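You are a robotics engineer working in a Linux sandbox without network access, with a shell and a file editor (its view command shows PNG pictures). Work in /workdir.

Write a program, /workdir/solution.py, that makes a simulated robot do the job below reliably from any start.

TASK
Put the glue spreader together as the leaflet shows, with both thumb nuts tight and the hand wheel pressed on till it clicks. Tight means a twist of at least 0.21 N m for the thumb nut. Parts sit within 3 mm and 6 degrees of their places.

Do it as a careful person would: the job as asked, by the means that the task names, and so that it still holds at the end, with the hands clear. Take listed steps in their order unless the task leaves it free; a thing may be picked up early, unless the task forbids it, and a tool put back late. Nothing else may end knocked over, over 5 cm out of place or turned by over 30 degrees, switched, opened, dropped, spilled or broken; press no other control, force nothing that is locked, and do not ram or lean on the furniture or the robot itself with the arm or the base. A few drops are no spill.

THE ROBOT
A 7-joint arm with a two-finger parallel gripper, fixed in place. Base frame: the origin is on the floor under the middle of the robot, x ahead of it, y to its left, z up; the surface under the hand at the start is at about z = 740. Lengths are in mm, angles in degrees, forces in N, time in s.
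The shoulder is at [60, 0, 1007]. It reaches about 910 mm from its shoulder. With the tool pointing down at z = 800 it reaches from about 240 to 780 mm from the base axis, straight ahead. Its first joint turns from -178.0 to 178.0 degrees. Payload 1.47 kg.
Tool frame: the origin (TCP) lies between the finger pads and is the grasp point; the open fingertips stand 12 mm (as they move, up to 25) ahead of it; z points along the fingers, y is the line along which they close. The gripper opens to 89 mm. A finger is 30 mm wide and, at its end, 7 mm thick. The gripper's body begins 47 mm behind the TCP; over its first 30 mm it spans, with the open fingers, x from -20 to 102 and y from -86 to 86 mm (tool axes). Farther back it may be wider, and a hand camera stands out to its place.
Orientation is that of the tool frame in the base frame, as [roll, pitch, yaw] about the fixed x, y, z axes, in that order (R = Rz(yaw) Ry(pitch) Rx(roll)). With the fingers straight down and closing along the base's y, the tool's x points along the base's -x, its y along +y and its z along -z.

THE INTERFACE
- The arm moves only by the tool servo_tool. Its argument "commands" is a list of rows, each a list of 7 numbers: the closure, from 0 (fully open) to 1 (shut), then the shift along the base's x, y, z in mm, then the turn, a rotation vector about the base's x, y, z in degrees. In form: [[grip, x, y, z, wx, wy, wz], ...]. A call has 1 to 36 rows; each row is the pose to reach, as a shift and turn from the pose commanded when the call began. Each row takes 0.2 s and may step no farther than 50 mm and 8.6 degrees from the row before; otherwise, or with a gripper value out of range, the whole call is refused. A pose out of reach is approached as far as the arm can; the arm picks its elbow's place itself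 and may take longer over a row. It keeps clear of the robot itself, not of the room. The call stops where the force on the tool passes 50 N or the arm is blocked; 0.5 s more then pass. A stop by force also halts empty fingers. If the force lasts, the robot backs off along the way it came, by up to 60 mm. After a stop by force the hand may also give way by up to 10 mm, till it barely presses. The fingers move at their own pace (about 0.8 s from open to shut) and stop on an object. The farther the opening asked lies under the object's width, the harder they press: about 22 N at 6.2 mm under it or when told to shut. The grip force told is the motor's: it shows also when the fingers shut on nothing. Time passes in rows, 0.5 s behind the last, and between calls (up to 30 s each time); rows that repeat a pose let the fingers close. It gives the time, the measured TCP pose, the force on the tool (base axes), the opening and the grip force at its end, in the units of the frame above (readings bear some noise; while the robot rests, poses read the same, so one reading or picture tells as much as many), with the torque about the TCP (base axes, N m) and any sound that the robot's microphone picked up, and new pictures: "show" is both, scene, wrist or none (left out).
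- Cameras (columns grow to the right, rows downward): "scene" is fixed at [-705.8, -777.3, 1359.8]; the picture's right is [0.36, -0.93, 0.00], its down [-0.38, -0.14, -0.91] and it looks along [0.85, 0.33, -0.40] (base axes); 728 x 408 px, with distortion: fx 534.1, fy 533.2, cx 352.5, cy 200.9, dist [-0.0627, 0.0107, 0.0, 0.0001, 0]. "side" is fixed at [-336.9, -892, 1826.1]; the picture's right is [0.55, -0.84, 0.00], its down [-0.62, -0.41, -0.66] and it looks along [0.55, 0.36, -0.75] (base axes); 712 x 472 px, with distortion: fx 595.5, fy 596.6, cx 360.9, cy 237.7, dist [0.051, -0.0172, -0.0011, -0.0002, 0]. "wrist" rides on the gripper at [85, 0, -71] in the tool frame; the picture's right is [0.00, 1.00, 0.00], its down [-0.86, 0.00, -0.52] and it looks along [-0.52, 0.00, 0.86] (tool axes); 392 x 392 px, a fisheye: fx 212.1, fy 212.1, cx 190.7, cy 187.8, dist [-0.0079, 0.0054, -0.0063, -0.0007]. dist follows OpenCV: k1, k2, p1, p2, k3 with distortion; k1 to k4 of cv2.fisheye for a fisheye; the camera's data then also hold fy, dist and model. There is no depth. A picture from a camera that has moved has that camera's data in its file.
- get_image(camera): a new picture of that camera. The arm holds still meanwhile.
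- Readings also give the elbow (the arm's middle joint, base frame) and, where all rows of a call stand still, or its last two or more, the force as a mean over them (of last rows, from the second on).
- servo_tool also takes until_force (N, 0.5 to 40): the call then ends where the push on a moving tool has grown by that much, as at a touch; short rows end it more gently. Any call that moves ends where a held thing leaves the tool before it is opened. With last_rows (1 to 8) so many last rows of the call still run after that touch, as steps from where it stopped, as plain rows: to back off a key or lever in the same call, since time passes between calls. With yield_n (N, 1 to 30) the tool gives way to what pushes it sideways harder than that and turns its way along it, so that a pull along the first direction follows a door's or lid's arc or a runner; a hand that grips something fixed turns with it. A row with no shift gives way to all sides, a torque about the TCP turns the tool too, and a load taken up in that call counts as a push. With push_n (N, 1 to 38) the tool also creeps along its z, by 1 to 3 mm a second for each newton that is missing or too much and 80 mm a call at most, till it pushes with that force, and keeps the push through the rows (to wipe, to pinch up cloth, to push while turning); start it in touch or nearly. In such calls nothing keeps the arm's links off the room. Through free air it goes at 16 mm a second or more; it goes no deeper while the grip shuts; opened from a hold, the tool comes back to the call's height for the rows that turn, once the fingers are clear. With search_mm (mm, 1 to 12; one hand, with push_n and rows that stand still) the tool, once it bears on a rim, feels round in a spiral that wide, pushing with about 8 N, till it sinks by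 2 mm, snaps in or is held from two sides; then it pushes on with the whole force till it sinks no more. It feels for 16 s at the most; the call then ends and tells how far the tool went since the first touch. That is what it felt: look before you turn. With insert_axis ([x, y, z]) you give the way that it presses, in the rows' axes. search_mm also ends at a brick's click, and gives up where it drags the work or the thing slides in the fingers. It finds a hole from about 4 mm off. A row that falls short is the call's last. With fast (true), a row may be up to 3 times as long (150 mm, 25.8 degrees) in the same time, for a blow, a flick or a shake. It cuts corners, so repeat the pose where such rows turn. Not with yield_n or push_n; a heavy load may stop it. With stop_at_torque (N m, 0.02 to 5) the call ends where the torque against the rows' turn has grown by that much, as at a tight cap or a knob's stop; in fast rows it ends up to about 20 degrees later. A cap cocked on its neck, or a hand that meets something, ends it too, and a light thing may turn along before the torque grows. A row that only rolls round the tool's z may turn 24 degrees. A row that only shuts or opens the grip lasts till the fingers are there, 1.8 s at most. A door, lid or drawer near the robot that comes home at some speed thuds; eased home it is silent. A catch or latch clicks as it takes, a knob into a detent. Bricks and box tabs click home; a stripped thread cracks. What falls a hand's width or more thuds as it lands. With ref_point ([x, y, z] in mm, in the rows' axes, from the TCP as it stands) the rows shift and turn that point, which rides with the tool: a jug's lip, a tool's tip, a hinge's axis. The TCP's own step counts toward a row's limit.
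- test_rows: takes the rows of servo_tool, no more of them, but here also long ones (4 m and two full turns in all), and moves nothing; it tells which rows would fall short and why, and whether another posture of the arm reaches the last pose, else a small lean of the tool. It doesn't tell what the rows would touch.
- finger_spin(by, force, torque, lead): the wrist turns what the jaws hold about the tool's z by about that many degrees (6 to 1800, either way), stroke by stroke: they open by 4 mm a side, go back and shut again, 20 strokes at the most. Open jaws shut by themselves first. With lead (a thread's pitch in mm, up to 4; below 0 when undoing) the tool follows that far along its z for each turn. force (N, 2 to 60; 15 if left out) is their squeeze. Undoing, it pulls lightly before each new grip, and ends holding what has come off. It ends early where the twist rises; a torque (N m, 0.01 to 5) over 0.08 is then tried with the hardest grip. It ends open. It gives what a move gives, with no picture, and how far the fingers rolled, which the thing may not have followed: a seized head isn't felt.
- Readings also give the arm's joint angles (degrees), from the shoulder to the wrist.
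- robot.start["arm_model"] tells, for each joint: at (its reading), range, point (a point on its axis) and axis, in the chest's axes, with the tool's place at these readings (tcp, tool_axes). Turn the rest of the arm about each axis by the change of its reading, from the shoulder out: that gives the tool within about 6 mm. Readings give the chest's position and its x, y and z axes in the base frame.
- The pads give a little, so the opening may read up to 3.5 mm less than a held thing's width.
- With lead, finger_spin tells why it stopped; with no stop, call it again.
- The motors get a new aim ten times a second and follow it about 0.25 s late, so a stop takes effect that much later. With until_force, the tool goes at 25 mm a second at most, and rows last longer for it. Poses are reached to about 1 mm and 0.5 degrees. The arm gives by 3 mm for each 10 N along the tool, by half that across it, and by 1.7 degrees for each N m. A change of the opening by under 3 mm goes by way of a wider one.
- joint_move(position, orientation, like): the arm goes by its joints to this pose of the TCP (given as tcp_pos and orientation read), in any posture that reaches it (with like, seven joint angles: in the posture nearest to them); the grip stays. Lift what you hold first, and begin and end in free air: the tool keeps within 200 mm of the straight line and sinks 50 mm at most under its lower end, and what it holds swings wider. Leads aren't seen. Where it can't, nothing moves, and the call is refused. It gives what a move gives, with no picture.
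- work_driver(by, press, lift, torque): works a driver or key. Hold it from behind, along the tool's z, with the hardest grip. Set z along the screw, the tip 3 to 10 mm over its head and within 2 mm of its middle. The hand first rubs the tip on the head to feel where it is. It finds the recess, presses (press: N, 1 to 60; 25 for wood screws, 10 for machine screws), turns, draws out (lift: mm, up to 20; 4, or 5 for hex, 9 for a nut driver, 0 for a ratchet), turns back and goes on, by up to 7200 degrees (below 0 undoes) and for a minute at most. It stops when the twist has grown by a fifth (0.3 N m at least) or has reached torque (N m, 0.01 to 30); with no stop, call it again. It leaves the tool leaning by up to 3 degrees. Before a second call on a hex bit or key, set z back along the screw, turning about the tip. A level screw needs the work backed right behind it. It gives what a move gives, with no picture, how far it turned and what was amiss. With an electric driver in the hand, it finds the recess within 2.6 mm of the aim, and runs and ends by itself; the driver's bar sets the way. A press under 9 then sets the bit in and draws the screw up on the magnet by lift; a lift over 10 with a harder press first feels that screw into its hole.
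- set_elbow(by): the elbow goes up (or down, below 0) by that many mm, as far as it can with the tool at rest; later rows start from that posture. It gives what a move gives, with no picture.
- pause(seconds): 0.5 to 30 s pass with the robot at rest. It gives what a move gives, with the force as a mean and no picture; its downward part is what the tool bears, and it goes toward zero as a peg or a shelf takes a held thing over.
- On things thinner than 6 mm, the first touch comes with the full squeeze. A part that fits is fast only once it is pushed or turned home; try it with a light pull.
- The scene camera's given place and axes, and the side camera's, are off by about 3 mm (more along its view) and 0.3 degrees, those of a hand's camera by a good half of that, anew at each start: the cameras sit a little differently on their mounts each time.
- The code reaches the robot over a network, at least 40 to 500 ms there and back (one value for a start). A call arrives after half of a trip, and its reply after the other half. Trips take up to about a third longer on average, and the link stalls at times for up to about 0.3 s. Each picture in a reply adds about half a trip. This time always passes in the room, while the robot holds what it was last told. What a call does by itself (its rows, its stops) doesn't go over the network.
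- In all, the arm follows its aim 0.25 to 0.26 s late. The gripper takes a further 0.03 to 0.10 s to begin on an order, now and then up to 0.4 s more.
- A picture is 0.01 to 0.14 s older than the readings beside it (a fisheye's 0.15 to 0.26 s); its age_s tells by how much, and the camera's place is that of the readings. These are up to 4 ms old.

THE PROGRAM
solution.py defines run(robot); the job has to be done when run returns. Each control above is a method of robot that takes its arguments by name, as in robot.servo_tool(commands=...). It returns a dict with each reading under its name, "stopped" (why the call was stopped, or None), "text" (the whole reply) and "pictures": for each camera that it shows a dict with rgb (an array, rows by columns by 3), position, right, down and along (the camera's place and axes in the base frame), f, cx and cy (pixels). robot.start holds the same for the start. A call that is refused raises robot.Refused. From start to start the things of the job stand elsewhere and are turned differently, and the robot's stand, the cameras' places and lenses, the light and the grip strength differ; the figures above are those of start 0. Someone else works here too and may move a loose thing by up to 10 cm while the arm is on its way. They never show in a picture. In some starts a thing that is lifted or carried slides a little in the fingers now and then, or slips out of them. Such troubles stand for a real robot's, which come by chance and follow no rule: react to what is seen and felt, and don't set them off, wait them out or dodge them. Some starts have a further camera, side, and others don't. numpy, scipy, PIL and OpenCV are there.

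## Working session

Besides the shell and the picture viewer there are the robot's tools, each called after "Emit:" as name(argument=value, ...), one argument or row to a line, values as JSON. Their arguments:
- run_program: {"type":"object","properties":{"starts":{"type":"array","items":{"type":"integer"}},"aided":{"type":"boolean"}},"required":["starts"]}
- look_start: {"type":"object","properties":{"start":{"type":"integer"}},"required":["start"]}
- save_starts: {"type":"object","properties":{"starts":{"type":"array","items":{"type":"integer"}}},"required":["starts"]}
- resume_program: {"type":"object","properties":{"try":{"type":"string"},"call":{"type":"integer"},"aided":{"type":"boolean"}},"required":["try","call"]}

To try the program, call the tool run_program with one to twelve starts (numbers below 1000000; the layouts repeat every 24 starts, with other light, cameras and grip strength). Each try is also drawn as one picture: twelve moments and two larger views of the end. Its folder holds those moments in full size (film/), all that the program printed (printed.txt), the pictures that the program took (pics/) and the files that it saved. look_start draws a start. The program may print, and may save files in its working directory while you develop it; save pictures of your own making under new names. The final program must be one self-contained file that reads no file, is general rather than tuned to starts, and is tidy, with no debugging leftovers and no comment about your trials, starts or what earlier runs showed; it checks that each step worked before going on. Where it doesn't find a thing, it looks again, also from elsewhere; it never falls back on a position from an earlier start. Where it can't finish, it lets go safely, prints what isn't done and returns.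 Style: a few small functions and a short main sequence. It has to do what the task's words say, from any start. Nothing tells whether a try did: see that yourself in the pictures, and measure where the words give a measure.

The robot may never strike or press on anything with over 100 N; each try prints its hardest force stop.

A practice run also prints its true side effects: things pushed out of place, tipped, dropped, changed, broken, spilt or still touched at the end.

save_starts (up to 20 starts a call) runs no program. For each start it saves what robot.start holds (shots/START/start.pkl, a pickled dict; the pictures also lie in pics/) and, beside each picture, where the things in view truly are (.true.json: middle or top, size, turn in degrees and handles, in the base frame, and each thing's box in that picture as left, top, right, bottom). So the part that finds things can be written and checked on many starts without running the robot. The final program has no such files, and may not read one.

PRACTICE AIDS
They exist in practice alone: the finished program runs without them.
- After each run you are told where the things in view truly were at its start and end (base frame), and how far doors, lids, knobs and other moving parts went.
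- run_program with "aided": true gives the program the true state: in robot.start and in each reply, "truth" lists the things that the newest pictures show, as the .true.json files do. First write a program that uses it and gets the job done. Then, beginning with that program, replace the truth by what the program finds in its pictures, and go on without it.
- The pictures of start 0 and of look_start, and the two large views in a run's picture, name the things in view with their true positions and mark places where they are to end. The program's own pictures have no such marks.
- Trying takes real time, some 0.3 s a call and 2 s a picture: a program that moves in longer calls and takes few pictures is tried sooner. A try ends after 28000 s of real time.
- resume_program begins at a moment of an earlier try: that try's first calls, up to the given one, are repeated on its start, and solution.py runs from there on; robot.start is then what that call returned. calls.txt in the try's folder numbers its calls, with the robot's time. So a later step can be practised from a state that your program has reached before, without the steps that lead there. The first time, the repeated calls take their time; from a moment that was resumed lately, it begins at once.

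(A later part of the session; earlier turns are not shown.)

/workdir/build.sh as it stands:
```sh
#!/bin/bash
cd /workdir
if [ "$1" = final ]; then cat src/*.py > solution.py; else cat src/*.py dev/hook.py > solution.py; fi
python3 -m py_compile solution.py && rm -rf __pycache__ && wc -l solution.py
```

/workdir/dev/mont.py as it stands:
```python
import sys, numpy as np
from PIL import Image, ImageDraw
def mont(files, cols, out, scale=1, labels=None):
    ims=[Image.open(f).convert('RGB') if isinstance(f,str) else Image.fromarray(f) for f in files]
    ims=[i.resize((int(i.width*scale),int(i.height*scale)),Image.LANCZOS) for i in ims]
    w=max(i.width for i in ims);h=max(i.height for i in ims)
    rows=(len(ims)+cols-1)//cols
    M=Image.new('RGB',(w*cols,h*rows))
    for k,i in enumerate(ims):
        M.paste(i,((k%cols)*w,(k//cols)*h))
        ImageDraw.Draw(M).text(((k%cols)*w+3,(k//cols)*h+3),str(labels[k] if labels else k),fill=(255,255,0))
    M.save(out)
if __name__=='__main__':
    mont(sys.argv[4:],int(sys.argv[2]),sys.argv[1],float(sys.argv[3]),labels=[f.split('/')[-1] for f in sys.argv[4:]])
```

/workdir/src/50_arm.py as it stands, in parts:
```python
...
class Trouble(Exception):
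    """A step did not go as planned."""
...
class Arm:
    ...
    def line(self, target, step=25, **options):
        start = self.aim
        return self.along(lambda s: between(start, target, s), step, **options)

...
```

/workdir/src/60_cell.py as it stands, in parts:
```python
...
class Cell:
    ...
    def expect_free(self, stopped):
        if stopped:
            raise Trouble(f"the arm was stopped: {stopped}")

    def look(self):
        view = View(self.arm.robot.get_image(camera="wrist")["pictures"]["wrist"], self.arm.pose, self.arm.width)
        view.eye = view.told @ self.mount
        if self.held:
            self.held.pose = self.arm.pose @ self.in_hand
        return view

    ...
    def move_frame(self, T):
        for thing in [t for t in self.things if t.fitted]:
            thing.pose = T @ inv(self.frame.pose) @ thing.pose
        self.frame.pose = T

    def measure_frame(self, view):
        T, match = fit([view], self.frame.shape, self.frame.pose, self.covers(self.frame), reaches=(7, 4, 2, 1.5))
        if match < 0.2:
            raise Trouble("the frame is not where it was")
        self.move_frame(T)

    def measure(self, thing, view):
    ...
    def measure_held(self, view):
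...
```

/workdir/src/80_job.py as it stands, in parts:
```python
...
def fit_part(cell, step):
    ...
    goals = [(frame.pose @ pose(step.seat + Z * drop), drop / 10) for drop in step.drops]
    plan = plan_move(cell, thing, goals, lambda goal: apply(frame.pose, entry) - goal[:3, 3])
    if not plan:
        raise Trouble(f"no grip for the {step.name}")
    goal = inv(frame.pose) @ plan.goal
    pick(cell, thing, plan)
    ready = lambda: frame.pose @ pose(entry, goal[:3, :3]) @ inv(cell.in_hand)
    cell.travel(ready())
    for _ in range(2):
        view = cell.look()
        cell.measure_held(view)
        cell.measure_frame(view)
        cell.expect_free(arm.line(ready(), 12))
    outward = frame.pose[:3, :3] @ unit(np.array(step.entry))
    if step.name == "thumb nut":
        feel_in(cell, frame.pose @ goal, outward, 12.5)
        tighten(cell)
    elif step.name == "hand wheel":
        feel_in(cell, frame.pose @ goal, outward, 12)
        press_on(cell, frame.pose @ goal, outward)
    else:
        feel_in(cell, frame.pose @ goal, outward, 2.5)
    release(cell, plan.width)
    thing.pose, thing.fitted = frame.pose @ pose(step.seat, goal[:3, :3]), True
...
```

View /workdir/dev/m.png

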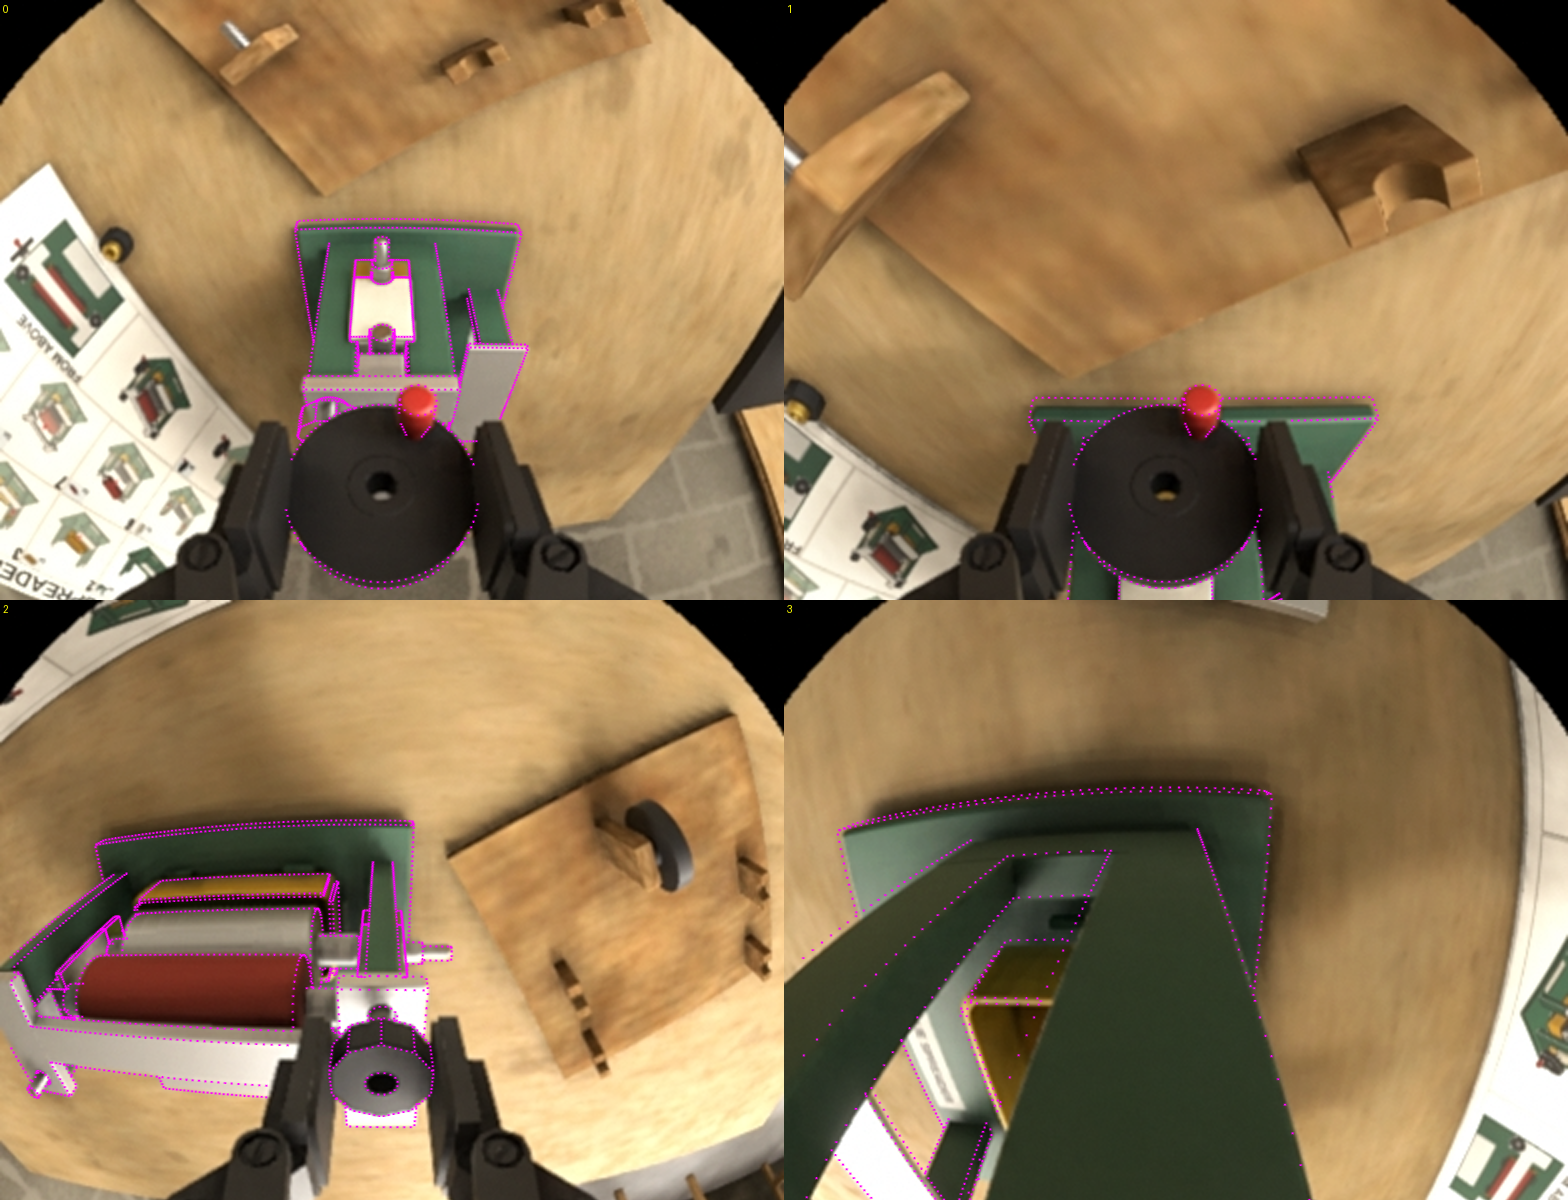

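```bash
cd /workdir && python3 - <<'E'
def sub(f,a,b):
    s=open(f).read(); assert s.count(a)==1,(f,a,s.count(a)); open(f,'w').write(s.replace(a,b))
sub('src/60_cell.py','''reaches=(7, 4, 2, 1.5))
        if match < 0.2:
            raise Trouble("the frame is not where it was")
        self.move_frame(T)
''','''reaches=(2, 1.5))
        if match < 0.25:
            raise Trouble("the frame is not where it was")
''')
sub('src/80_job.py','''    for _ in range(2):
        view = cell.look()
        cell.measure_held(view)
        cell.measure_frame(view)
        cell.expect_free(arm.line(ready(), 12))
''','''    for high in (True, False):
        view = cell.look()
        cell.measure_held(view)
        if high:
            cell.measure_frame(view)
        cell.expect_free(arm.line(ready(), 12))
''')
sub('src/80_job.py','outward, 12.5)','outward, 9.5)')
E
./build.sh
```

```text
1033 solution.py
```

Emit:
run_program(
  starts=[24,26,27,28,29,33,34,37,42,43],
  aided=true,
)

```text
start 24: the program ran to its end; ended at 920 s after 287 calls; force stops 0; side effects: none; picture: runs/015_start24/film.png
truly, at the start (base frame, mm): spreader frame middle [432.0, -389.0, 819.0], turned -135.0 degrees; glue pan middle [537.0, -576.0, 756.0], turned 172.0 degrees; brass bearing middle [710.0, -234.0, 749.0], turned -27.0 degrees; tall bearing middle [645.0, -53.0, 765.0], turned -22.0 degrees; brass bearing middle [463.0, -65.0, 749.0], turned 110.0 degrees; tall bearing middle [388.0, -239.0, 765.0], turned 58.0 degrees; grooved roller middle [148.0, -550.0, 779.0], turned 148.0 degrees; rubber roller middle [223.0, -583.0, 779.0], turned 148.0 degrees; top bridge middle [576.0, -286.0, 755.0], turned 143.0 degrees; thumb nut middle [612.0, -185.0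, 748.0], turned 114.0 degrees; thumb nut middle [776.0, -55.0, 748.0], turned -146.0 degrees; hand wheel middle [294.0, -627.0, 787.0], turned 75.0 degrees; draining rack middle [226.0, -585.0, 771.0], turned -122.0 degrees
truly, at the end (base frame, mm): spreader frame middle [432.0, -389.0, 819.0], turned -135.0 degrees; glue pan middle [446.0, -403.0, 769.0], turned 45.0 degrees; brass bearing middle [510.0, -339.0, 789.0], turned -135.0 degrees; tall bearing middle [509.0, -339.0, 823.0], turned -135.0 degrees; brass bearing middle [382.0, -467.0, 789.0], turned 45.0 degrees; tall bearing middle [383.0, -466.0, 823.0], turned 45.0 degrees; grooved roller middle [438.0, -411.0, 798.0], turned 135.0 degrees; rubber roller middle [445.0, -403.0, 848.0], turned 135.0 degrees; top bridge middle [445.0, -404.0, 870.0], turned 45.0 degrees; thumb nut middle [400.0, -484.0, 894.0], turned 165.0 degrees; thumb nut middle [492.0, -322.0, 894.0], turned 20.0 degrees; hand wheel middle [353.0, -496.0, 797.0], turned 135.0 degrees; draining rack middle [225.0, -584.0, 771.0], turned -122.0 degrees

start 26: the program ran to its end; ended at 193 s after 89 calls; force stops 0; side effects: glue pan is still touched; picture: runs/015_start26/film.png
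truly, at the start (base frame, mm): spreader frame middle [564.0, -241.0, 819.0], turned 179.0 degrees; glue pan middle [516.0, -66.0, 756.0], turned -93.0 degrees; brass bearing middle [387.0, 275.0, 749.0], turned 3.0 degrees; tall bearing middle [735.0, -20.0, 765.0], turned 109.0 degrees; brass bearing middle [348.0, -16.0, 749.0], turned -180.0 degrees; tall bearing middle [358.0, -253.0, 765.0], turned 16.0 degrees; grooved roller middle [438.0, -508.0, 779.0], turned 147.0 degrees; rubber roller middle [512.0, -542.0, 779.0], turned 147.0 degrees; top bridge middle [632.0, 93.0, 755.0], turned -81.0 degrees; thumb nut middle [405.0, -155.0, 748.0], turned -175.0 degrees; thumb nut middle [300.0, 33.0, 748.0], turned -143.0 degrees; hand wheel middle [583.0, -587.0, 787.0], turned 75.0 degrees
truly, at the end (base frame, mm): spreader frame middle [564.0, -241.0, 819.0], turned 179.0 degrees; glue pan middle [565.0, -259.0, 772.0], turned -1.0 degrees; brass bearing middle [387.0, 275.0, 749.0], turned 3.0 degrees; tall bearing middle [735.0, -20.0, 765.0], turned 109.0 degrees; brass bearing middle [348.0, -16.0, 749.0], turned -180.0 degrees; tall bearing middle [358.0, -253.0, 765.0], turned 16.0 degrees; grooved roller middle [438.0, -508.0, 779.0], turned 147.0 degrees; rubber roller middle [512.0, -542.0, 779.0], turned 147.0 degrees; top bridge middle [632.0, 93.0, 755.0], turned -81.0 degrees; thumb nut middle [405.0, -155.0, 748.0], turned -175.0 degrees; thumb nut middle [300.0, 33.0, 748.0], turned -143.0 degrees; hand wheel middle [583.0, -587.0, 787.0], turned 75.0 degrees; draining rack middle [515.0, -544.0, 771.0], turned -123.0 degrees; leaflet middle [906.0, -109.0, 873.0], turned -85.0 degrees
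^^^^^^^^^^^^
  File "solution.py", line 978, in run
    fit_part(cell, step)
    ~~~~~~~~^^^^^^^^^^^^
  File "solution.py", line 1015, in f
    r=g(*a,**k)
  File "solution.py", line 968, in fit_part
    feel_in(cell, frame.pose @ goal, outward, 2.5)
    ~~~~~~~^^^^^^^^^^^^^^^^^^^^^^^^^^^^^^^^^^^^^^^
  File "solution.py", line 1015, in f
    r=g(*a,**k)
  File "solution.py", line 915, in feel_in
    raise Trouble(f"the {cell.held.name} does not go in")
<run_path>.Trouble: the pan does not go in

start 27: the program ran to its end; ended at 178 s after 95 calls; force stops 0; side effects: glue pan is still touched; picture: runs/015_start27/film.png
truly, at the start (base frame, mm): spreader frame middle [669.0, 71.0, 819.0], turned -76.0 degrees; glue pan middle [445.0, 257.0, 756.0], turned -6.0 degrees; brass bearing middle [469.0, 61.0, 749.0], turned -73.0 degrees; tall bearing middle [464.0, 376.0, 765.0], turned 51.0 degrees; brass bearing middle [493.0, 153.0, 749.0], turned 57.0 degrees; tall bearing middle [523.0, 428.0, 765.0], turned 176.0 degrees; grooved roller middle [602.0, -211.0, 779.0], turned 176.0 degrees; rubber roller middle [683.0, -204.0, 779.0], turned 176.0 degrees; top bridge middle [764.0, 422.0, 755.0], turned -120.0 degrees; thumb nut middle [602.0, 352.0, 748.0], turned 154.0 degrees; thumb nut middle [386.0, 345.0, 748.0], turned 133.0 degrees; hand wheel middle [767.0, -208.0, 787.0], turned 104.0 degrees
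truly, at the end (base frame, mm): spreader frame middle [669.0, 71.0, 819.0], turned -76.0 degrees; glue pan middle [688.0, 76.0, 769.0], turned 104.0 degrees; brass bearing middle [469.0, 61.0, 749.0], turned -73.0 degrees; tall bearing middle [464.0, 376.0, 765.0], turned 51.0 degrees; brass bearing middle [493.0, 153.0, 749.0], turned 57.0 degrees; tall bearing middle [523.0, 428.0, 765.0], turned 176.0 degrees; grooved roller middle [602.0, -211.0, 779.0], turned 176.0 degrees; rubber roller middle [683.0, -204.0, 779.0], turned 176.0 degrees; top bridge middle [764.0, 422.0, 755.0], turned -120.0 degrees; thumb nut middle [602.0, 352.0, 748.0], turned 154.0 degrees; thumb nut middle [386.0, 345.0, 748.0], turned 133.0 degrees; hand wheel middle [767.0, -208.0, 787.0], turned 104.0 degrees; leaflet middle [1033.0, 51.0, 873.0], turned -90.0 degrees; draining rack middle [687.0, -204.0, 771.0], turned -94.0 degrees
^^^^^^^^^^^^
  File "solution.py", line 978, in run
    fit_part(cell, step)
    ~~~~~~~~^^^^^^^^^^^^
  File "solution.py", line 1015, in f
    r=g(*a,**k)
  File "solution.py", line 968, in fit_part
    feel_in(cell, frame.pose @ goal, outward, 2.5)
    ~~~~~~~^^^^^^^^^^^^^^^^^^^^^^^^^^^^^^^^^^^^^^^
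  File "solution.py", line 1015, in f
    r=g(*a,**k)
  File "solution.py", line 915, in feel_in
    raise Trouble(f"the {cell.held.name} does not go in")
<run_path>.Trouble: the pan does not go in

start 28: the program ran to its end; ended at 281 s after 144 calls; force stops 0; side effects: none; picture: runs/015_start28/film.png
truly, at the start (base frame, mm): spreader frame middle [403.0, 42.0, 819.0], turned -178.0 degrees; glue pan middle [391.0, 420.0, 756.0], turned -91.0 degrees; brass bearing middle [401.0, 214.0, 749.0], turned 92.0 degrees; tall bearing middle [634.0, 142.0, 765.0], turned -130.0 degrees; brass bearing middle [611.0, 343.0, 749.0], turned 81.0 degrees; tall bearing middle [645.0, 219.0, 765.0], turned 124.0 degrees; grooved roller middle [415.0, -297.0, 779.0], turned -147.0 degrees; rubber roller middle [475.0, -243.0, 779.0], turned -147.0 degrees; top bridge middle [774.0, 303.0, 755.0], turned -97.0 degrees; thumb nut middle [609.0, 412.0, 748.0], turned -26.0 degrees; thumb nut middle [533.0, 405.0, 748.0], turned 56.0 degrees; hand wheel middle [545.0, -196.0, 787.0], turned 141.0 degrees
truly, at the end (base frame, mm): spreader frame middle [403.0, 42.0, 819.0], turned -178.0 degrees; glue pan middle [404.0, 24.0, 769.0], turned -178.0 degrees; brass bearing middle [313.0, 20.0, 789.0], turned -178.0 degrees; tall bearing middle [313.0, 20.0, 823.0], turned 2.0 degrees; brass bearing middle [494.0, 27.0, 789.0], turned 2.0 degrees; tall bearing middle [645.0, 220.0, 765.0], turned 124.0 degrees; grooved roller middle [392.0, 23.0, 798.0], turned 92.0 degrees; rubber roller middle [475.0, -243.0, 779.0], turned -147.0 degrees; top bridge middle [774.0, 303.0, 755.0], turned -97.0 degrees; thumb nut middle [609.0, 412.0, 748.0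], turned -26.0 degrees; thumb nut middle [533.0, 405.0, 748.0], turned 56.0 degrees; hand wheel middle [545.0, -196.0, 787.0], turned -180.0 degrees; leaflet middle [960.0, 17.0, 873.0], turned -90.0 degrees
~~~~~^^^^^^^^^^^^
  File "solution.py", line 1015, in f
    r=g(*a,**k)
  File "solution.py", line 953, in fit_part
    cell.travel(ready())
    ~~~~~~~~~~~^^^^^^^^^
  File "solution.py", line 667, in travel
    self.expect_free(move(T))
    ~~~~~~~~~~~~~~~~^^^^^^^^^
  File "solution.py", line 671, in expect_free
    raise Trouble(f"the arm was stopped: {stopped}")
<run_path>.Trouble: the arm was stopped: stopped in row 2: the held thing left the tool; the commanded pose is now the measured one

start 29: the program ran to its end; ended at 170 s after 92 calls; force stops 0; side effects: none; picture: runs/015_start29/film.png
truly, at the start (base frame, mm): spreader frame middle [437.0, 89.0, 819.0], turned 101.0 degrees; glue pan middle [698.0, 72.0, 756.0], turned 134.0 degrees; brass bearing middle [514.0, 413.0, 749.0], turned 25.0 degrees; tall bearing middle [610.0, 271.0, 765.0], turned -109.0 degrees; brass bearing middle [456.0, 413.0, 749.0], turned -43.0 degrees; tall bearing middle [475.0, 336.0, 765.0], turned -176.0 degrees; grooved roller middle [524.0, -209.0, 779.0], turned 167.0 degrees; rubber roller middle [604.0, -215.0, 779.0], turned 167.0 degrees; top bridge middle [747.0, 436.0, 755.0], turned 29.0 degrees; thumb nut middle [589.0, 547.0, 748.0], turned 153.0 degrees; thumb nut middle [418.0, 529.0, 748.0], turned 18.0 degrees; hand wheel middle [686.0, -233.0, 787.0], turned 94.0 degrees; draining rack middle [608.0, -216.0, 771.0], turned -103.0 degrees
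truly, at the end (base frame, mm): spreader frame middle [437.0, 89.0, 819.0], turned 101.0 degrees; glue pan middle [418.0, 86.0, 769.0], turned 101.0 degrees; brass bearing middle [534.0, 356.0, 749.0], turned 19.0 degrees; tall bearing middle [610.0, 271.0, 765.0], turned -109.0 degrees; brass bearing middle [401.0, 173.0, 789.0], turned -79.0 degrees; tall bearing middle [475.0, 336.0, 765.0], turned -176.0 degrees; grooved roller middle [524.0, -209.0, 779.0], turned 167.0 degrees; rubber roller middle [604.0, -215.0, 779.0], turned 167.0 degrees; top bridge middle [747.0, 436.0, 755.0], turned 29.0 degrees; thumb nut middle [589.0, 547.0, 748.0], turned 153.0 degrees; thumb nut middle [418.0, 529.0, 748.0], turned 18.0 degrees; hand wheel middle [686.0, -233.0, 787.0], turned 94.0 degrees
~~~~~^^^^^^^^^^^^
  File "solution.py", line 1015, in f
    r=g(*a,**k)
  File "solution.py", line 951, in fit_part
    pick(cell, thing, plan)
    ~~~~^^^^^^^^^^^^^^^^^^^
  File "solution.py", line 1015, in f
    r=g(*a,**k)
  File "solution.py", line 891, in pick
    cell.measure(thing, cell.look())
    ~~~~~~~~~~~~^^^^^^^^^^^^^^^^^^^^
  File "solution.py", line 754, in measure
    raise Trouble(f"the {thing.name} is not where it was")
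<run_path>.Trouble: the brass bearing is not where it was

start 33: the program ran to its end; ended at 310 s after 160 calls; force stops 0; side effects: none; picture: runs/015_start33/film.png
truly, at the start (base frame, mm): spreader frame middle [544.0, -18.0, 819.0], turned -92.0 degrees; glue pan middle [729.0, -92.0, 756.0], turned 152.0 degrees; brass bearing middle [288.0, 103.0, 749.0], turned -48.0 degrees; tall bearing middle [337.0, 312.0, 765.0], turned -49.0 degrees; brass bearing middle [653.0, 168.0, 749.0], turned -83.0 degrees; tall bearing middle [366.0, 109.0, 765.0], turned 61.0 degrees; grooved roller middle [365.0, -352.0, 779.0], turned -158.0 degrees; rubber roller middle [434.0, -310.0, 779.0], turned -158.0 degrees; top bridge middle [677.0, 382.0, 755.0], turned 156.0 degrees; thumb nut middle [716.0, 207.0, 748.0], turned -113.0 degrees; thumb nut middle [407.0, 172.0, 748.0], turned -144.0 degrees; hand wheel middle [512.0, -278.0, 787.0], turned 130.0 degrees; draining rack middle [438.0, -309.0, 771.0], turned -68.0 degrees
truly, at the end (base frame, mm): spreader frame middle [544.0, -18.0, 819.0], turned -92.0 degrees; glue pan middle [563.0, -19.0, 769.0], turned -92.0 degrees; brass bearing middle [560.0, -109.0, 789.0], turned -92.0 degrees; tall bearing middle [420.0, 262.0, 765.0], turned -62.0 degrees; brass bearing middle [567.0, 71.0, 789.0], turned -92.0 degrees; tall bearing middle [560.0, -108.0, 823.0], turned 88.0 degrees; grooved roller middle [563.0, -31.0, 798.0], turned 178.0 degrees; rubber roller middle [434.0, -310.0, 779.0], turned -158.0 degrees; top bridge middle [677.0, 382.0, 755.0], turned 156.0 degrees; thumb nut middle [716.0, 207.0, 748.0], turned -113.0 degrees; thumb nut middle [407.0, 172.0,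 748.0], turned -144.0 degrees; hand wheel middle [512.0, -278.0, 787.0], turned 136.0 degrees
~~~~^^^^^^^^^^^^
  File "solution.py", line 1015, in f
    r=g(*a,**k)
  File "solution.py", line 953, in fit_part
    cell.travel(ready())
    ~~~~~~~~~~~^^^^^^^^^
  File "solution.py", line 667, in travel
    self.expect_free(move(T))
    ~~~~~~~~~~~~~~~~^^^^^^^^^
  File "solution.py", line 671, in expect_free
    raise Trouble(f"the arm was stopped: {stopped}")
<run_path>.Trouble: the arm was stopped: stopped in row 10: the held thing left the tool; the commanded pose is now the measured one

start 34: the program ran to its end; ended at 82 s after 35 calls; force stops 0; side effects: none; picture: runs/015_start34/film.png
truly, at the start (base frame, mm): spreader frame middle [430.0, 133.0, 819.0], turned -116.0 degrees; glue pan middle [782.0, 18.0, 756.0], turned 71.0 degrees; brass bearing middle [544.0, 355.0, 749.0], turned 127.0 degrees; tall bearing middle [443.0, 355.0, 765.0], turned -110.0 degrees; brass bearing middle [764.0, 283.0, 749.0], turned 139.0 degrees; tall bearing middle [613.0, -12.0, 765.0], turned -11.0 degrees; grooved roller middle [438.0, -223.0, 779.0], turned -171.0 degrees; rubber roller middle [515.0, -198.0, 779.0], turned -171.0 degrees; top bridge middle [765.0, 411.0, 755.0], turned -162.0 degrees; thumb nut middle [679.0, 156.0, 748.0], turned 170.0 degrees; thumb nut middle [641.0, 248.0, 748.0], turned -129.0 degrees; hand wheel middle [598.0, -184.0, 787.0], turned 117.0 degrees
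truly, at the end (base frame, mm): spreader frame middle [430.0, 133.0, 819.0], turned -116.0 degrees; glue pan middle [536.0, 108.0, 764.0], turned -135.0 degrees; brass bearing middle [544.0, 355.0, 749.0], turned 127.0 degrees; tall bearing middle [443.0, 355.0, 765.0], turned -110.0 degrees; brass bearing middle [764.0, 283.0, 749.0], turned 139.0 degrees; tall bearing middle [613.0, -12.0, 765.0], turned -11.0 degrees; grooved roller middle [438.0, -223.0, 779.0], turned -171.0 degrees; rubber roller middle [515.0, -198.0, 779.0], turned -171.0 degrees; top bridge middle [765.0, 411.0, 755.0], turned -162.0 degrees; thumb nut middle [679.0, 156.0, 748.0], turned 170.0 degrees; thumb nut middle [641.0, 248.0, 748.0], turned -129.0 degrees; hand wheel middle [598.0, -184.0, 787.0], turned 117.0 degrees; draining rack middle [519.0, -197.0, 771.0], turned -81.0 degrees
~~~~^^^^^^^^^^^^
  File "solution.py", line 1015, in f
    r=g(*a,**k)
  File "solution.py", line 953, in fit_part
    cell.travel(ready())
    ~~~~~~~~~~~^^^^^^^^^
  File "solution.py", line 667, in travel
    self.expect_free(move(T))
    ~~~~~~~~~~~~~~~~^^^^^^^^^
  File "solution.py", line 671, in expect_free
    raise Trouble(f"the arm was stopped: {stopped}")
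<run_path>.Trouble: the arm was stopped: stopped in row 24: the held thing left the tool; the commanded pose is now the measured one

start 37: the program ran to its end; ended at 115 s after 44 calls; force stops 1, the hardest at 54 N; side effects: glue pan is still touched; picture: runs/015_start37/film.png
truly, at the start (base frame, mm): spreader frame middle [647.0, 185.0, 819.0], turned 147.0 degrees; glue pan middle [568.0, 393.0, 756.0], turned -93.0 degrees; brass bearing middle [433.0, 419.0, 749.0], turned 171.0 degrees; tall bearing middle [385.0, 627.0, 765.0], turned -63.0 degrees; brass bearing middle [588.0, 645.0, 749.0], turned -54.0 degrees; tall bearing middle [259.0, 400.0, 765.0], turned -157.0 degrees; grooved roller middle [516.0, -121.0, 779.0], turned 170.0 degrees; rubber roller middle [597.0, -124.0, 779.0], turned 170.0 degrees; top bridge middle [727.0, 511.0, 755.0], turned 162.0 degrees; thumb nut middle [302.0, 239.0, 748.0], turned -153.0 degrees; thumb nut middle [497.0, 459.0, 748.0], turned 129.0 degrees; hand wheel middle [680.0, -139.0, 787.0], turned 97.0 degrees; draining rack middle [601.0, -125.0, 771.0], turned -100.0 degrees
truly, at the end (base frame, mm): spreader frame middle [647.0, 185.0, 819.0], turned 147.0 degrees; glue pan middle [676.0, 222.0, 837.0], turned 148.0 degrees; brass bearing middle [433.0, 419.0, 749.0], turned 171.0 degrees; tall bearing middle [385.0, 627.0, 765.0], turned -63.0 degrees; brass bearing middle [588.0, 645.0, 749.0], turned -54.0 degrees; tall bearing middle [259.0, 400.0, 765.0], turned -157.0 degrees; grooved roller middle [516.0, -121.0, 779.0], turned 170.0 degrees; rubber roller middle [597.0, -124.0, 779.0], turned 170.0 degrees; top bridge middle [727.0, 511.0, 755.0], turned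 162.0 degrees; thumb nut middle [302.0, 239.0, 748.0], turned -153.0 degrees; thumb nut middle [497.0, 459.0, 748.0], turned 129.0 degrees; hand wheel middle [680.0, -139.0, 787.0], turned 97.0 degrees; leaflet middle [931.0, 90.0, 873.0], turned -86.0 degrees; draining rack middle [601.0, -125.0, 771.0], turned -100.0 degrees
   ~~~~~~~~^^^^^^^^^^^^
  File "solution.py", line 1015, in f
    r=g(*a,**k)
  File "solution.py", line 959, in fit_part
    cell.expect_free(arm.line(ready(), 12))
    ~~~~~~~~~~~~~~~~^^^^^^^^^^^^^^^^^^^^^^^
  File "solution.py", line 671, in expect_free
    raise Trouble(f"the arm was stopped: {stopped}")
<run_path>.Trouble: the arm was stopped: stopped in row 16: the force on the tool passed its limit at 54 N (the readings are from after the stop); the commanded pose is now the measured one

start 42: the program ran to its end; ended at 98 s after 36 calls; force stops 0; side effects: glue pan is still touched; picture: runs/015_start42/film.png
truly, at the start (base frame, mm): spreader frame middle [450.0, 25.0, 819.0], turned 96.0 degrees; glue pan middle [646.0, -3.0, 756.0], turned 124.0 degrees; brass bearing middle [740.0, -5.0, 749.0], turned 176.0 degrees; tall bearing middle [793.0, 25.0, 765.0], turned 33.0 degrees; brass bearing middle [656.0, 140.0, 749.0], turned -86.0 degrees; tall bearing middle [538.0, 177.0, 765.0], turned -156.0 degrees; grooved roller middle [488.0, -313.0, 779.0], turned 179.0 degrees; rubber roller middle [568.0, -302.0, 779.0], turned 179.0 degrees; top bridge middle [687.0, 378.0, 755.0], turned 88.0 degrees; thumb nut middle [483.0, 266.0, 748.0], turned -150.0 degrees; thumb nut middle [508.0, 472.0, 748.0], turned -144.0 degrees; hand wheel middle [652.0, -304.0, 787.0], turned 106.0 degrees
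truly, at the end (base frame, mm): spreader frame middle [450.0, 25.0, 819.0], turned 96.0 degrees; glue pan middle [430.0, 23.0, 780.0], turned 97.0 degrees; brass bearing middle [740.0, -5.0, 749.0], turned 176.0 degrees; tall bearing middle [793.0, 25.0, 765.0], turned 33.0 degrees; brass bearing middle [656.0, 140.0, 749.0], turned -86.0 degrees; tall bearing middle [538.0, 177.0, 765.0], turned -156.0 degrees; grooved roller middle [488.0, -313.0, 779.0], turned 179.0 degrees; rubber roller middle [568.0, -302.0, 779.0], turned 179.0 degrees; top bridge middle [687.0, 378.0, 755.0], turned 88.0 degrees; thumb nut middle [483.0, 266.0, 748.0], turned -150.0 degrees; thumb nut middle [508.0, 472.0, 748.0], turned -144.0 degrees; hand wheel middle [652.0, -304.0, 787.0], turned 106.0 degrees; draining rack middle [572.0, -303.0, 771.0], turned -91.0 degrees
 "solution.py", line 1030, in run
    try: _run(_Rec(robot))
         ~~~~^^^^^^^^^^^^^
  File "solution.py", line 978, in run
    fit_part(cell, step)
    ~~~~~~~~^^^^^^^^^^^^
  File "solution.py", line 1015, in f
    r=g(*a,**k)
  File "solution.py", line 956, in fit_part
    cell.measure_held(view)
    ~~~~~~~~~~~~~~~~~^^^^^^
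  File "solution.py", line 761, in measure_held
    raise Trouble(f"the {thing.name} has shifted in the fingers")
<run_path>.Trouble: the pan has shifted in the fingers

start 43: the program ran to its end; ended at 94 s after 38 calls; force stops 0; side effects: glue pan is still touched; picture: runs/015_start43/film.png
truly, at the start (base frame, mm): spreader frame middle [573.0, 30.0, 819.0], turned 175.0 degrees; glue pan middle [595.0, 282.0, 756.0], turned 169.0 degrees; brass bearing middle [367.0, 255.0, 749.0], turned -50.0 degrees; tall bearing middle [476.0, 336.0, 765.0], turned 147.0 degrees; brass bearing middle [755.0, 202.0, 749.0], turned -2.0 degrees; tall bearing middle [460.0, 268.0, 765.0], turned 26.0 degrees; grooved roller middle [531.0, -228.0, 779.0], turned -176.0 degrees; rubber roller middle [610.0, -210.0, 779.0], turned -176.0 degrees; top bridge middle [532.0, 484.0, 755.0], turned -4.0 degrees; thumb nut middle [735.0, 38.0, 748.0], turned -94.0 degrees; thumb nut middle [331.0, 399.0, 748.0], turned 31.0 degrees; hand wheel middle [694.0, -203.0, 787.0], turned 112.0 degrees
truly, at the end (base frame, mm): spreader frame middle [573.0, 30.0, 819.0], turned 175.0 degrees; glue pan middle [570.0, 11.0, 779.0], turned 175.0 degrees; brass bearing middle [367.0, 255.0, 749.0], turned -50.0 degrees; tall bearing middle [476.0, 336.0, 765.0], turned 147.0 degrees; brass bearing middle [755.0, 202.0, 749.0], turned -2.0 degrees; tall bearing middle [460.0, 268.0, 765.0], turned 26.0 degrees; grooved roller middle [531.0, -228.0, 779.0], turned -176.0 degrees; rubber roller middle [610.0, -210.0, 779.0], turned -176.0 degrees; top bridge middle [532.0, 484.0, 755.0], turned -4.0 degrees; thumb nut middle [735.0, 38.0, 748.0], turned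 -94.0 degrees; thumb nut middle [331.0, 399.0, 748.0], turned 31.0 degrees; hand wheel middle [694.0, -203.0, 787.0], turned 112.0 degrees; draining rack middle [614.0, -209.0, 771.0], turned -86.0 degrees; leaflet middle [915.0, 132.0, 873.0], turned -86.0 degrees
 "solution.py", line 1030, in run
    try: _run(_Rec(robot))
         ~~~~^^^^^^^^^^^^^
  File "solution.py", line 978, in run
    fit_part(cell, step)
    ~~~~~~~~^^^^^^^^^^^^
  File "solution.py", line 1015, in f
    r=g(*a,**k)
  File "solution.py", line 956, in fit_part
    cell.measure_held(view)
    ~~~~~~~~~~~~~~~~~^^^^^^
  File "solution.py", line 761, in measure_held
    raise Trouble(f"the {thing.name} has shifted in the fingers")
<run_path>.Trouble: the pan has shifted in the fingers
```

```bash
cd /workdir && for s in 28 33 34; do echo "== $s"; grep -B14 "^Traceback" runs/015_start$s/log.txt | grep -v "picture$" | cut -c1-250 | tail -8; done; for s in 26 27 37 42 43; do echo "== $s"; grep -E "plan tool|measure_held|measure_frame" runs/015_start$s/log.txt | cut -c1-200;  grep -A5 ">> feel_in" runs/015_start$s/log.txt | cut -c1-200 | tail -4; done
```

```text
== 28
  fit[measure] ['tall bearing'] match 0.56 moved [ 0.31  0.98 -0.  ] [-0.    0.   -1.35] at [644.64 219.02 740.  ] 123.5
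   #139 t=273 servo 12r g0.63 d[-1.1, -0.3, -45.0] {'until_force': 8} -> [644.1, 218.8, 797.7] F [0.0, 0.4, 0.9] w 32.8
   #140 t=274 servo 1r g1.00 d[0.0, 0.0, 0.0]  -> [644.0, 218.7, 797.6] F [0.2, -0.7, -0.2] w 20.9 mean force: [0.11, -0.04, -0.15]
   #141 t=277 servo 8r g1.00 d[-0.4, -0.2, 24.7]  -> [644.5, 219.2, 822.5] F [0.0, -0.5, -0.4] w 20.9
  fit[measure_held] ['tall bearing'] match 0.58 moved [-0.07 -0.5   0.15] [-0.37 -0.04 -0.04] at [645.33 219.9  764.95] 123.5
   #143 t=280 servo 10r g1.00 d[0.4, 0.4, 160.1]  -> [644.6, 219.8, 982.4] F [1.0, 0.4, 0.9] w 4.1 heard: thud
   #144 t=281 servo 11r g1.00 d[-150.3, -193.1, -0.1]  -> [643.8, 213.5, 982.7] F [0.8, -1.8, 0.7] w 0.0 stopped in row 2: the held thing left the tool; the commanded pose is now the measured one
Traceback (most recent call last):
== 33
  fit[measure] ['tall bearing'] match 0.61 moved [-0.14  0.02 -0.  ] [-0.    0.   -0.08] at [336.26 311.76 740.  ] 130.9
   #155 t=301 servo 13r g0.63 d[-0.1, -0.1, -45.1] {'until_force': 8} -> [336.3, 310.9, 798.8] F [-0.5, -0.1, -0.8] w 32.8
   #156 t=302 servo 1r g1.00 d[0.0, 0.0, 0.0]  -> [336.2, 310.9, 798.7] F [-0.4, 0.6, 0.2] w 21.2 mean force: [-0.02, 0.01, -0.03]
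   #157 t=305 servo 9r g1.00 d[-0.1, -0.5, 25.4]  -> [335.6, 311.6, 824.7] F [0.5, -0.1, -0.3] w 21.2
  fit[measure_held] ['tall bearing'] match 0.65 moved [-0.06  0.17  0.1 ] [-0.64 -0.04 -0.01] at [336.27 311.71 766.  ] 131.0
   #159 t=308 servo 10r g1.00 d[-0.5, 0.6, 160.1]  -> [336.9, 311.1, 984.3] F [0.1, 0.0, -0.1] w 21.2
   #160 t=310 servo 13r g1.00 d[230.5, -240.2, -0.4]  -> [509.0, 169.9, 985.1] F [1.3, -3.6, -0.5] w 0.0 heard: thud stopped in row 10: the held thing left the tool; the commanded pose is now the measured one
Traceback (most recent call last):
== 34
   #29 t=68 servo 13r g0.84 d[-0.4, 0.5, -45.0] {'until_force': 8} -> [743.6, -8.4, 788.6] F [0.1, -0.5, -0.2] w 13.7
   #30 t=69 servo 1r g1.00 d[0.0, 0.0, 0.0]  -> [743.7, -8.1, 788.0] F [-0.1, 0.1, -0.1] w 2.9 mean force: [0.17, 0.16, 0.04]
   #31 t=71 servo 8r g1.00 d[0.2, 0.2, 24.6]  -> [742.9, -8.4, 813.6] F [-0.2, 0.3, 0.0] w 2.9
  fit[measure_held] ['pan'] match 0.45 moved [-0.4   0.42  1.84] [-0.12 -0.    0.12] at [780.93  18.42 766.84] 71.4
   #33 t=74 servo 10r g1.00 d[-8.6, -0.1, 158.7]  -> [733.9, -7.9, 970.6] F [0.2, -0.5, -1.1] w 2.9
   #34 t=76 servo 5r g1.00 d[-44.7, 0.5, 0.2]  -> [689.9, -8.1, 973.0] F [0.6, 0.1, -0.2] w 2.9
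   #35 t=82 servo 27r g1.00 d[-202.6, 154.4, -0.2]  -> [517.3, 133.2, 971.2] F [-0.3, 0.2, -0.4] w 0.0 heard: thud stopped in row 24: the held thing left the tool; the commanded pose is now the measured one
Traceback (most recent call last):
== 26
  plan tool [-38.    28.    48.42] x [-1.  0.  0.] w 2 pick [-13. 438. 788.  -0.  -0. -80.] place [-28. 614. 800.   0.  -0.  27.]
  fit[measure_held] ['pan'] match 0.40 moved [1.16 0.67 0.4 ] [-0.11  0.36 -0.06] at [516.8  -64.98 765.8 ] 86.6
  fit[measure_held] ['pan'] match 0.51 moved [0.16 0.03 0.26] [ 0.01 -0.64 -0.16] at [ 563.04 -260.14  924.28] 179.3
  fit[measure_frame] ['frame'] match 0.55 moved [0.71 0.2  0.  ] [-0.   -0.   -0.12] at [ 563.41 -260.11  740.  ] 179.4
  fit[measure_held] ['pan'] match 0.16 moved [-2.82 -0.04 -2.28] [0.02 3.51 0.09] at [ 568.12 -258.57  761.29] 179.4
   #39 t=101 servo 13r g1.00 d[-0.2, 0.0, -11.6] {'until_force': 5} -> [602.9, -287.0, 802.3] F [0.8, 0.4, -0.5] w 2.8 stopped in row 13: TOUCH
   #40 t=102 servo 1r g1.00 d[0.2, -0.4, 2.5]  -> [602.5, -287.9, 804.3] F [0.3, 0.0, -0.4] w 2.8
   #41 t=105 servo 8r g1.00 d[0.1, 0.1, -5.0] {'until_force': 5} -> [602.7, -288.0, 802.8] F [-0.2, 1.1, 0.8] w 2.8 stopped in row 8: TOUCH
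   #42 t=106 servo 1r g1.00 d[0.4, 1.3, 2.5]  -> [602.8, -287.2, 804.5] F [0.3, -0.8, -0.9] w 2.8
== 27
  plan tool [-38.    28.    48.42] x [-1.  0.  0.] w 2 pick [ 28. 477. 788.   0.  -0. -34.] place [ 10. 656. 800.   0.  -0.  94.]
  fit[measure_held] ['pan'] match 0.41 moved [-0.78  0.52  0.77] [-0.16  0.54 -0.22] at [443.25 256.41 766.37] 174.2
  fit[measure_held] ['pan'] match 0.46 moved [-0.62 -0.3  -0.47] [0.09 0.84 0.08] at [687.31  75.5  923.72] -75.8
  fit[measure_frame] ['frame'] match 0.48 moved [ 0.05 -0.88 -0.  ] [-0.    0.   -0.18] at [686.33  75.31 740.  ] -76.2
  fit[measure_held] ['pan'] match 0.21 moved [-0.28 -0.09  2.32] [ 0.02 -2.5   0.12] at [687.58  76.85 765.52] -75.7
   #45 t=93 servo 13r g1.00 d[-0.1, -0.1, -11.3] {'until_force': 5} -> [705.3, 115.8, 802.3] F [0.5, -0.4, 0.6] w 2.5 stopped in row 13: TOUCH
   #46 t=94 servo 1r g1.00 d[0.5, 0.2, 2.5]  -> [705.2, 116.7, 804.5] F [0.2, 1.0, -0.6] w 2.5
   #47 t=96 servo 9r g1.00 d[0.1, -0.1, -6.0] {'until_force': 5} -> [706.0, 116.1, 803.6] F [-0.8, -1.0, 1.5] w 2.5 stopped in row 7: TOUCH
   #48 t=97 servo 1r g1.00 d[-0.2, 0.6, 2.5]  -> [705.1, 116.9, 804.9] F [0.4, -0.2, -0.6] w 2.5
== 37
  plan tool [-36.62  28.    50.38] x [ 1.    0.   -0.05] w 2 pick [ 37. 598. 790.  -2.  -2.  49.] place [ 23. 641. 802.   2.  -2. -56.]
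  fit[measure_held] ['pan'] match 0.49 moved [0.11 0.37 0.19] [-0.1  -1.18  0.1 ] at [568.55 392.02 765.19] 86.3
  fit[measure_held] ['pan'] match 0.48 moved [-0.52 -0.82 -1.11] [0.22 0.9  0.06] at [664.69 211.78 924.36] -32.3
  fit[measure_frame] ['frame'] match 0.33 moved [ 0.19 -2.08 -0.  ] [ 0.   -0.    0.25] at [663.48 209.74 740.  ] -32.2
== 42
  plan tool [-38.    28.    48.42] x [-1.  0.  0.] w 2 pick [ -5. 587. 788.  -0.  -0. -50.] place [ -3. 348. 800.   0.   0. -81.]
  fit[measure_held] ['pan'] match 0.49 moved [-2.04  0.38  0.54] [-0.06  1.   -0.06] at [646.25  -3.66 765.64] 124.4
  fit[measure_held] ['pan'] match 0.49 moved [ 0.49 -0.12 -0.3 ] [ 0.16 -0.27  0.02] at [431.86  23.08 923.94] 96.5
  fit[measure_frame] ['frame'] match 0.60 moved [ 0.41 -0.35 -0.  ] [-0.    0.   -0.19] at [431.62  23.14 740.  ] 96.2
  fit[measure_held] ['pan'] match 0.14 moved [-0.7  -0.06  2.25] [-0.   -0.69  0.05] at [430.22  21.29 766.54] 96.6
    cell.measure_held(view)
  File "solution.py", line 761, in measure_held
== 43
  plan tool [ 38.   -28.    48.42] x [ 1. -0.  0.] w 2 pick [ 24. 620. 788.   0.  -0. -34.] place [ -2. 547. 800.   0.   0.  -3.]
  fit[measure_held] ['pan'] match 0.48 moved [-0.19 -0.41  0.72] [ 0.09  0.33 -0.06] at [595.   282.19 765.12] -11.5
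  fit[measure_held] ['pan'] match 0.51 moved [ 1.68 -0.15 -0.03] [ 0.01 -1.05 -0.1 ] at [570.57   8.69 924.7 ] -5.2
  fit[measure_frame] ['frame'] match 0.46 moved [ 0.23 -0.41 -0.  ] [ 0.   -0.    0.09] at [570.8   11.25 740.  ] 174.9
  fit[measure_held] ['pan'] match 0.14 moved [-0.07 -0.01 -0.64] [ 0.   -0.12 -0.03] at [571.34  11.41 763.25] -5.1
    cell.measure_held(view)
  File "solution.py", line 761, in measure_held
```

```bash
cd /workdir && ls runs/015_start34/film | tr '\n' ' '; grep -v "picture$" runs/015_start37/log.txt | grep -B22 "^Traceback" | cut -c1-230 | tail -9; grep -A3 "^mount" runs/015_start37/log.txt; python3 dev/mont.py dev/m.png 3 1.3 $(ls runs/015_start34/film/*wrist* | tail -1) $(ls runs/015_start37/pics/*wrist.png | tail -1) $(ls runs/015_start37/film/*wrist* | tail -1) $(ls runs/015_start26/pics/*wrist.png | tail -2) $(ls runs/015_start42/pics/*wrist.png | tail -1)
```

```text
00_0s.png 01_8s.png 02_14s.png 03_19s.png 04_26s.png 05_34s.png 06_34s.png 07_58s.png 08_64s.png 09_71s.png 10_82s.png 11_82s.png    #38 t=101 servo 8r g1.00 d[0.2, 0.2, 24.9]  -> [538.6, 357.4, 814.8] F [0.1, 0.2, -0.3] w 2.8
  fit[measure_held] ['pan'] match 0.49 moved [0.11 0.37 0.19] [-0.1  -1.18  0.1 ] at [568.55 392.02 765.19] 86.3
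   #40 t=104 servo 10r g1.00 d[-0.2, -0.2, 160.9]  -> [538.4, 357.7, 976.6] F [-0.2, 0.7, -0.5] w 2.8
   #41 t=109 servo 19r g1.00 d[100.0, -108.2, -0.7]  -> [639.2, 249.3, 975.3] F [1.0, 0.2, -1.0] w 2.8
   #42 t=110 servo 1r g1.00 d[10.6, 4.6, 0.0]  -> [650.2, 254.6, 975.7] F [-0.2, 0.8, -0.1] w 2.8
  fit[measure_held] ['pan'] match 0.48 moved [-0.52 -0.82 -1.11] [0.22 0.9  0.06] at [664.69 211.78 924.36] -32.3
  fit[measure_frame] ['frame'] match 0.33 moved [ 0.19 -2.08 -0.  ] [ 0.   -0.    0.25] at [663.48 209.74 740.  ] -32.2
   #44 t=115 servo 17r g1.00 d[0.2, 0.9, -160.6]  -> [659.0, 264.1, 870.6] F [0.3, -1.9, 5.2] w 3.3 stops so far: 1, the hardest at 54 N stopped in row 16: the force on the tool passed its limit at 54 N (the readings are from afte
Traceback (most recent call last):
mount [ 1.49  1.28 -3.  ] [-0.08 -0.13 -0.23]
   frame [664.4 211.6 740. ] -32.4
   leaflet [839.5  84.5 740. ] -85.8
   rack [ 597.5 -122.9  740. ] -100.4ls: cannot access 'runs/015_start34/film/*wrist*': No such file or directory
ls: cannot access 'runs/015_start37/film/*wrist*': No such file or directory
```

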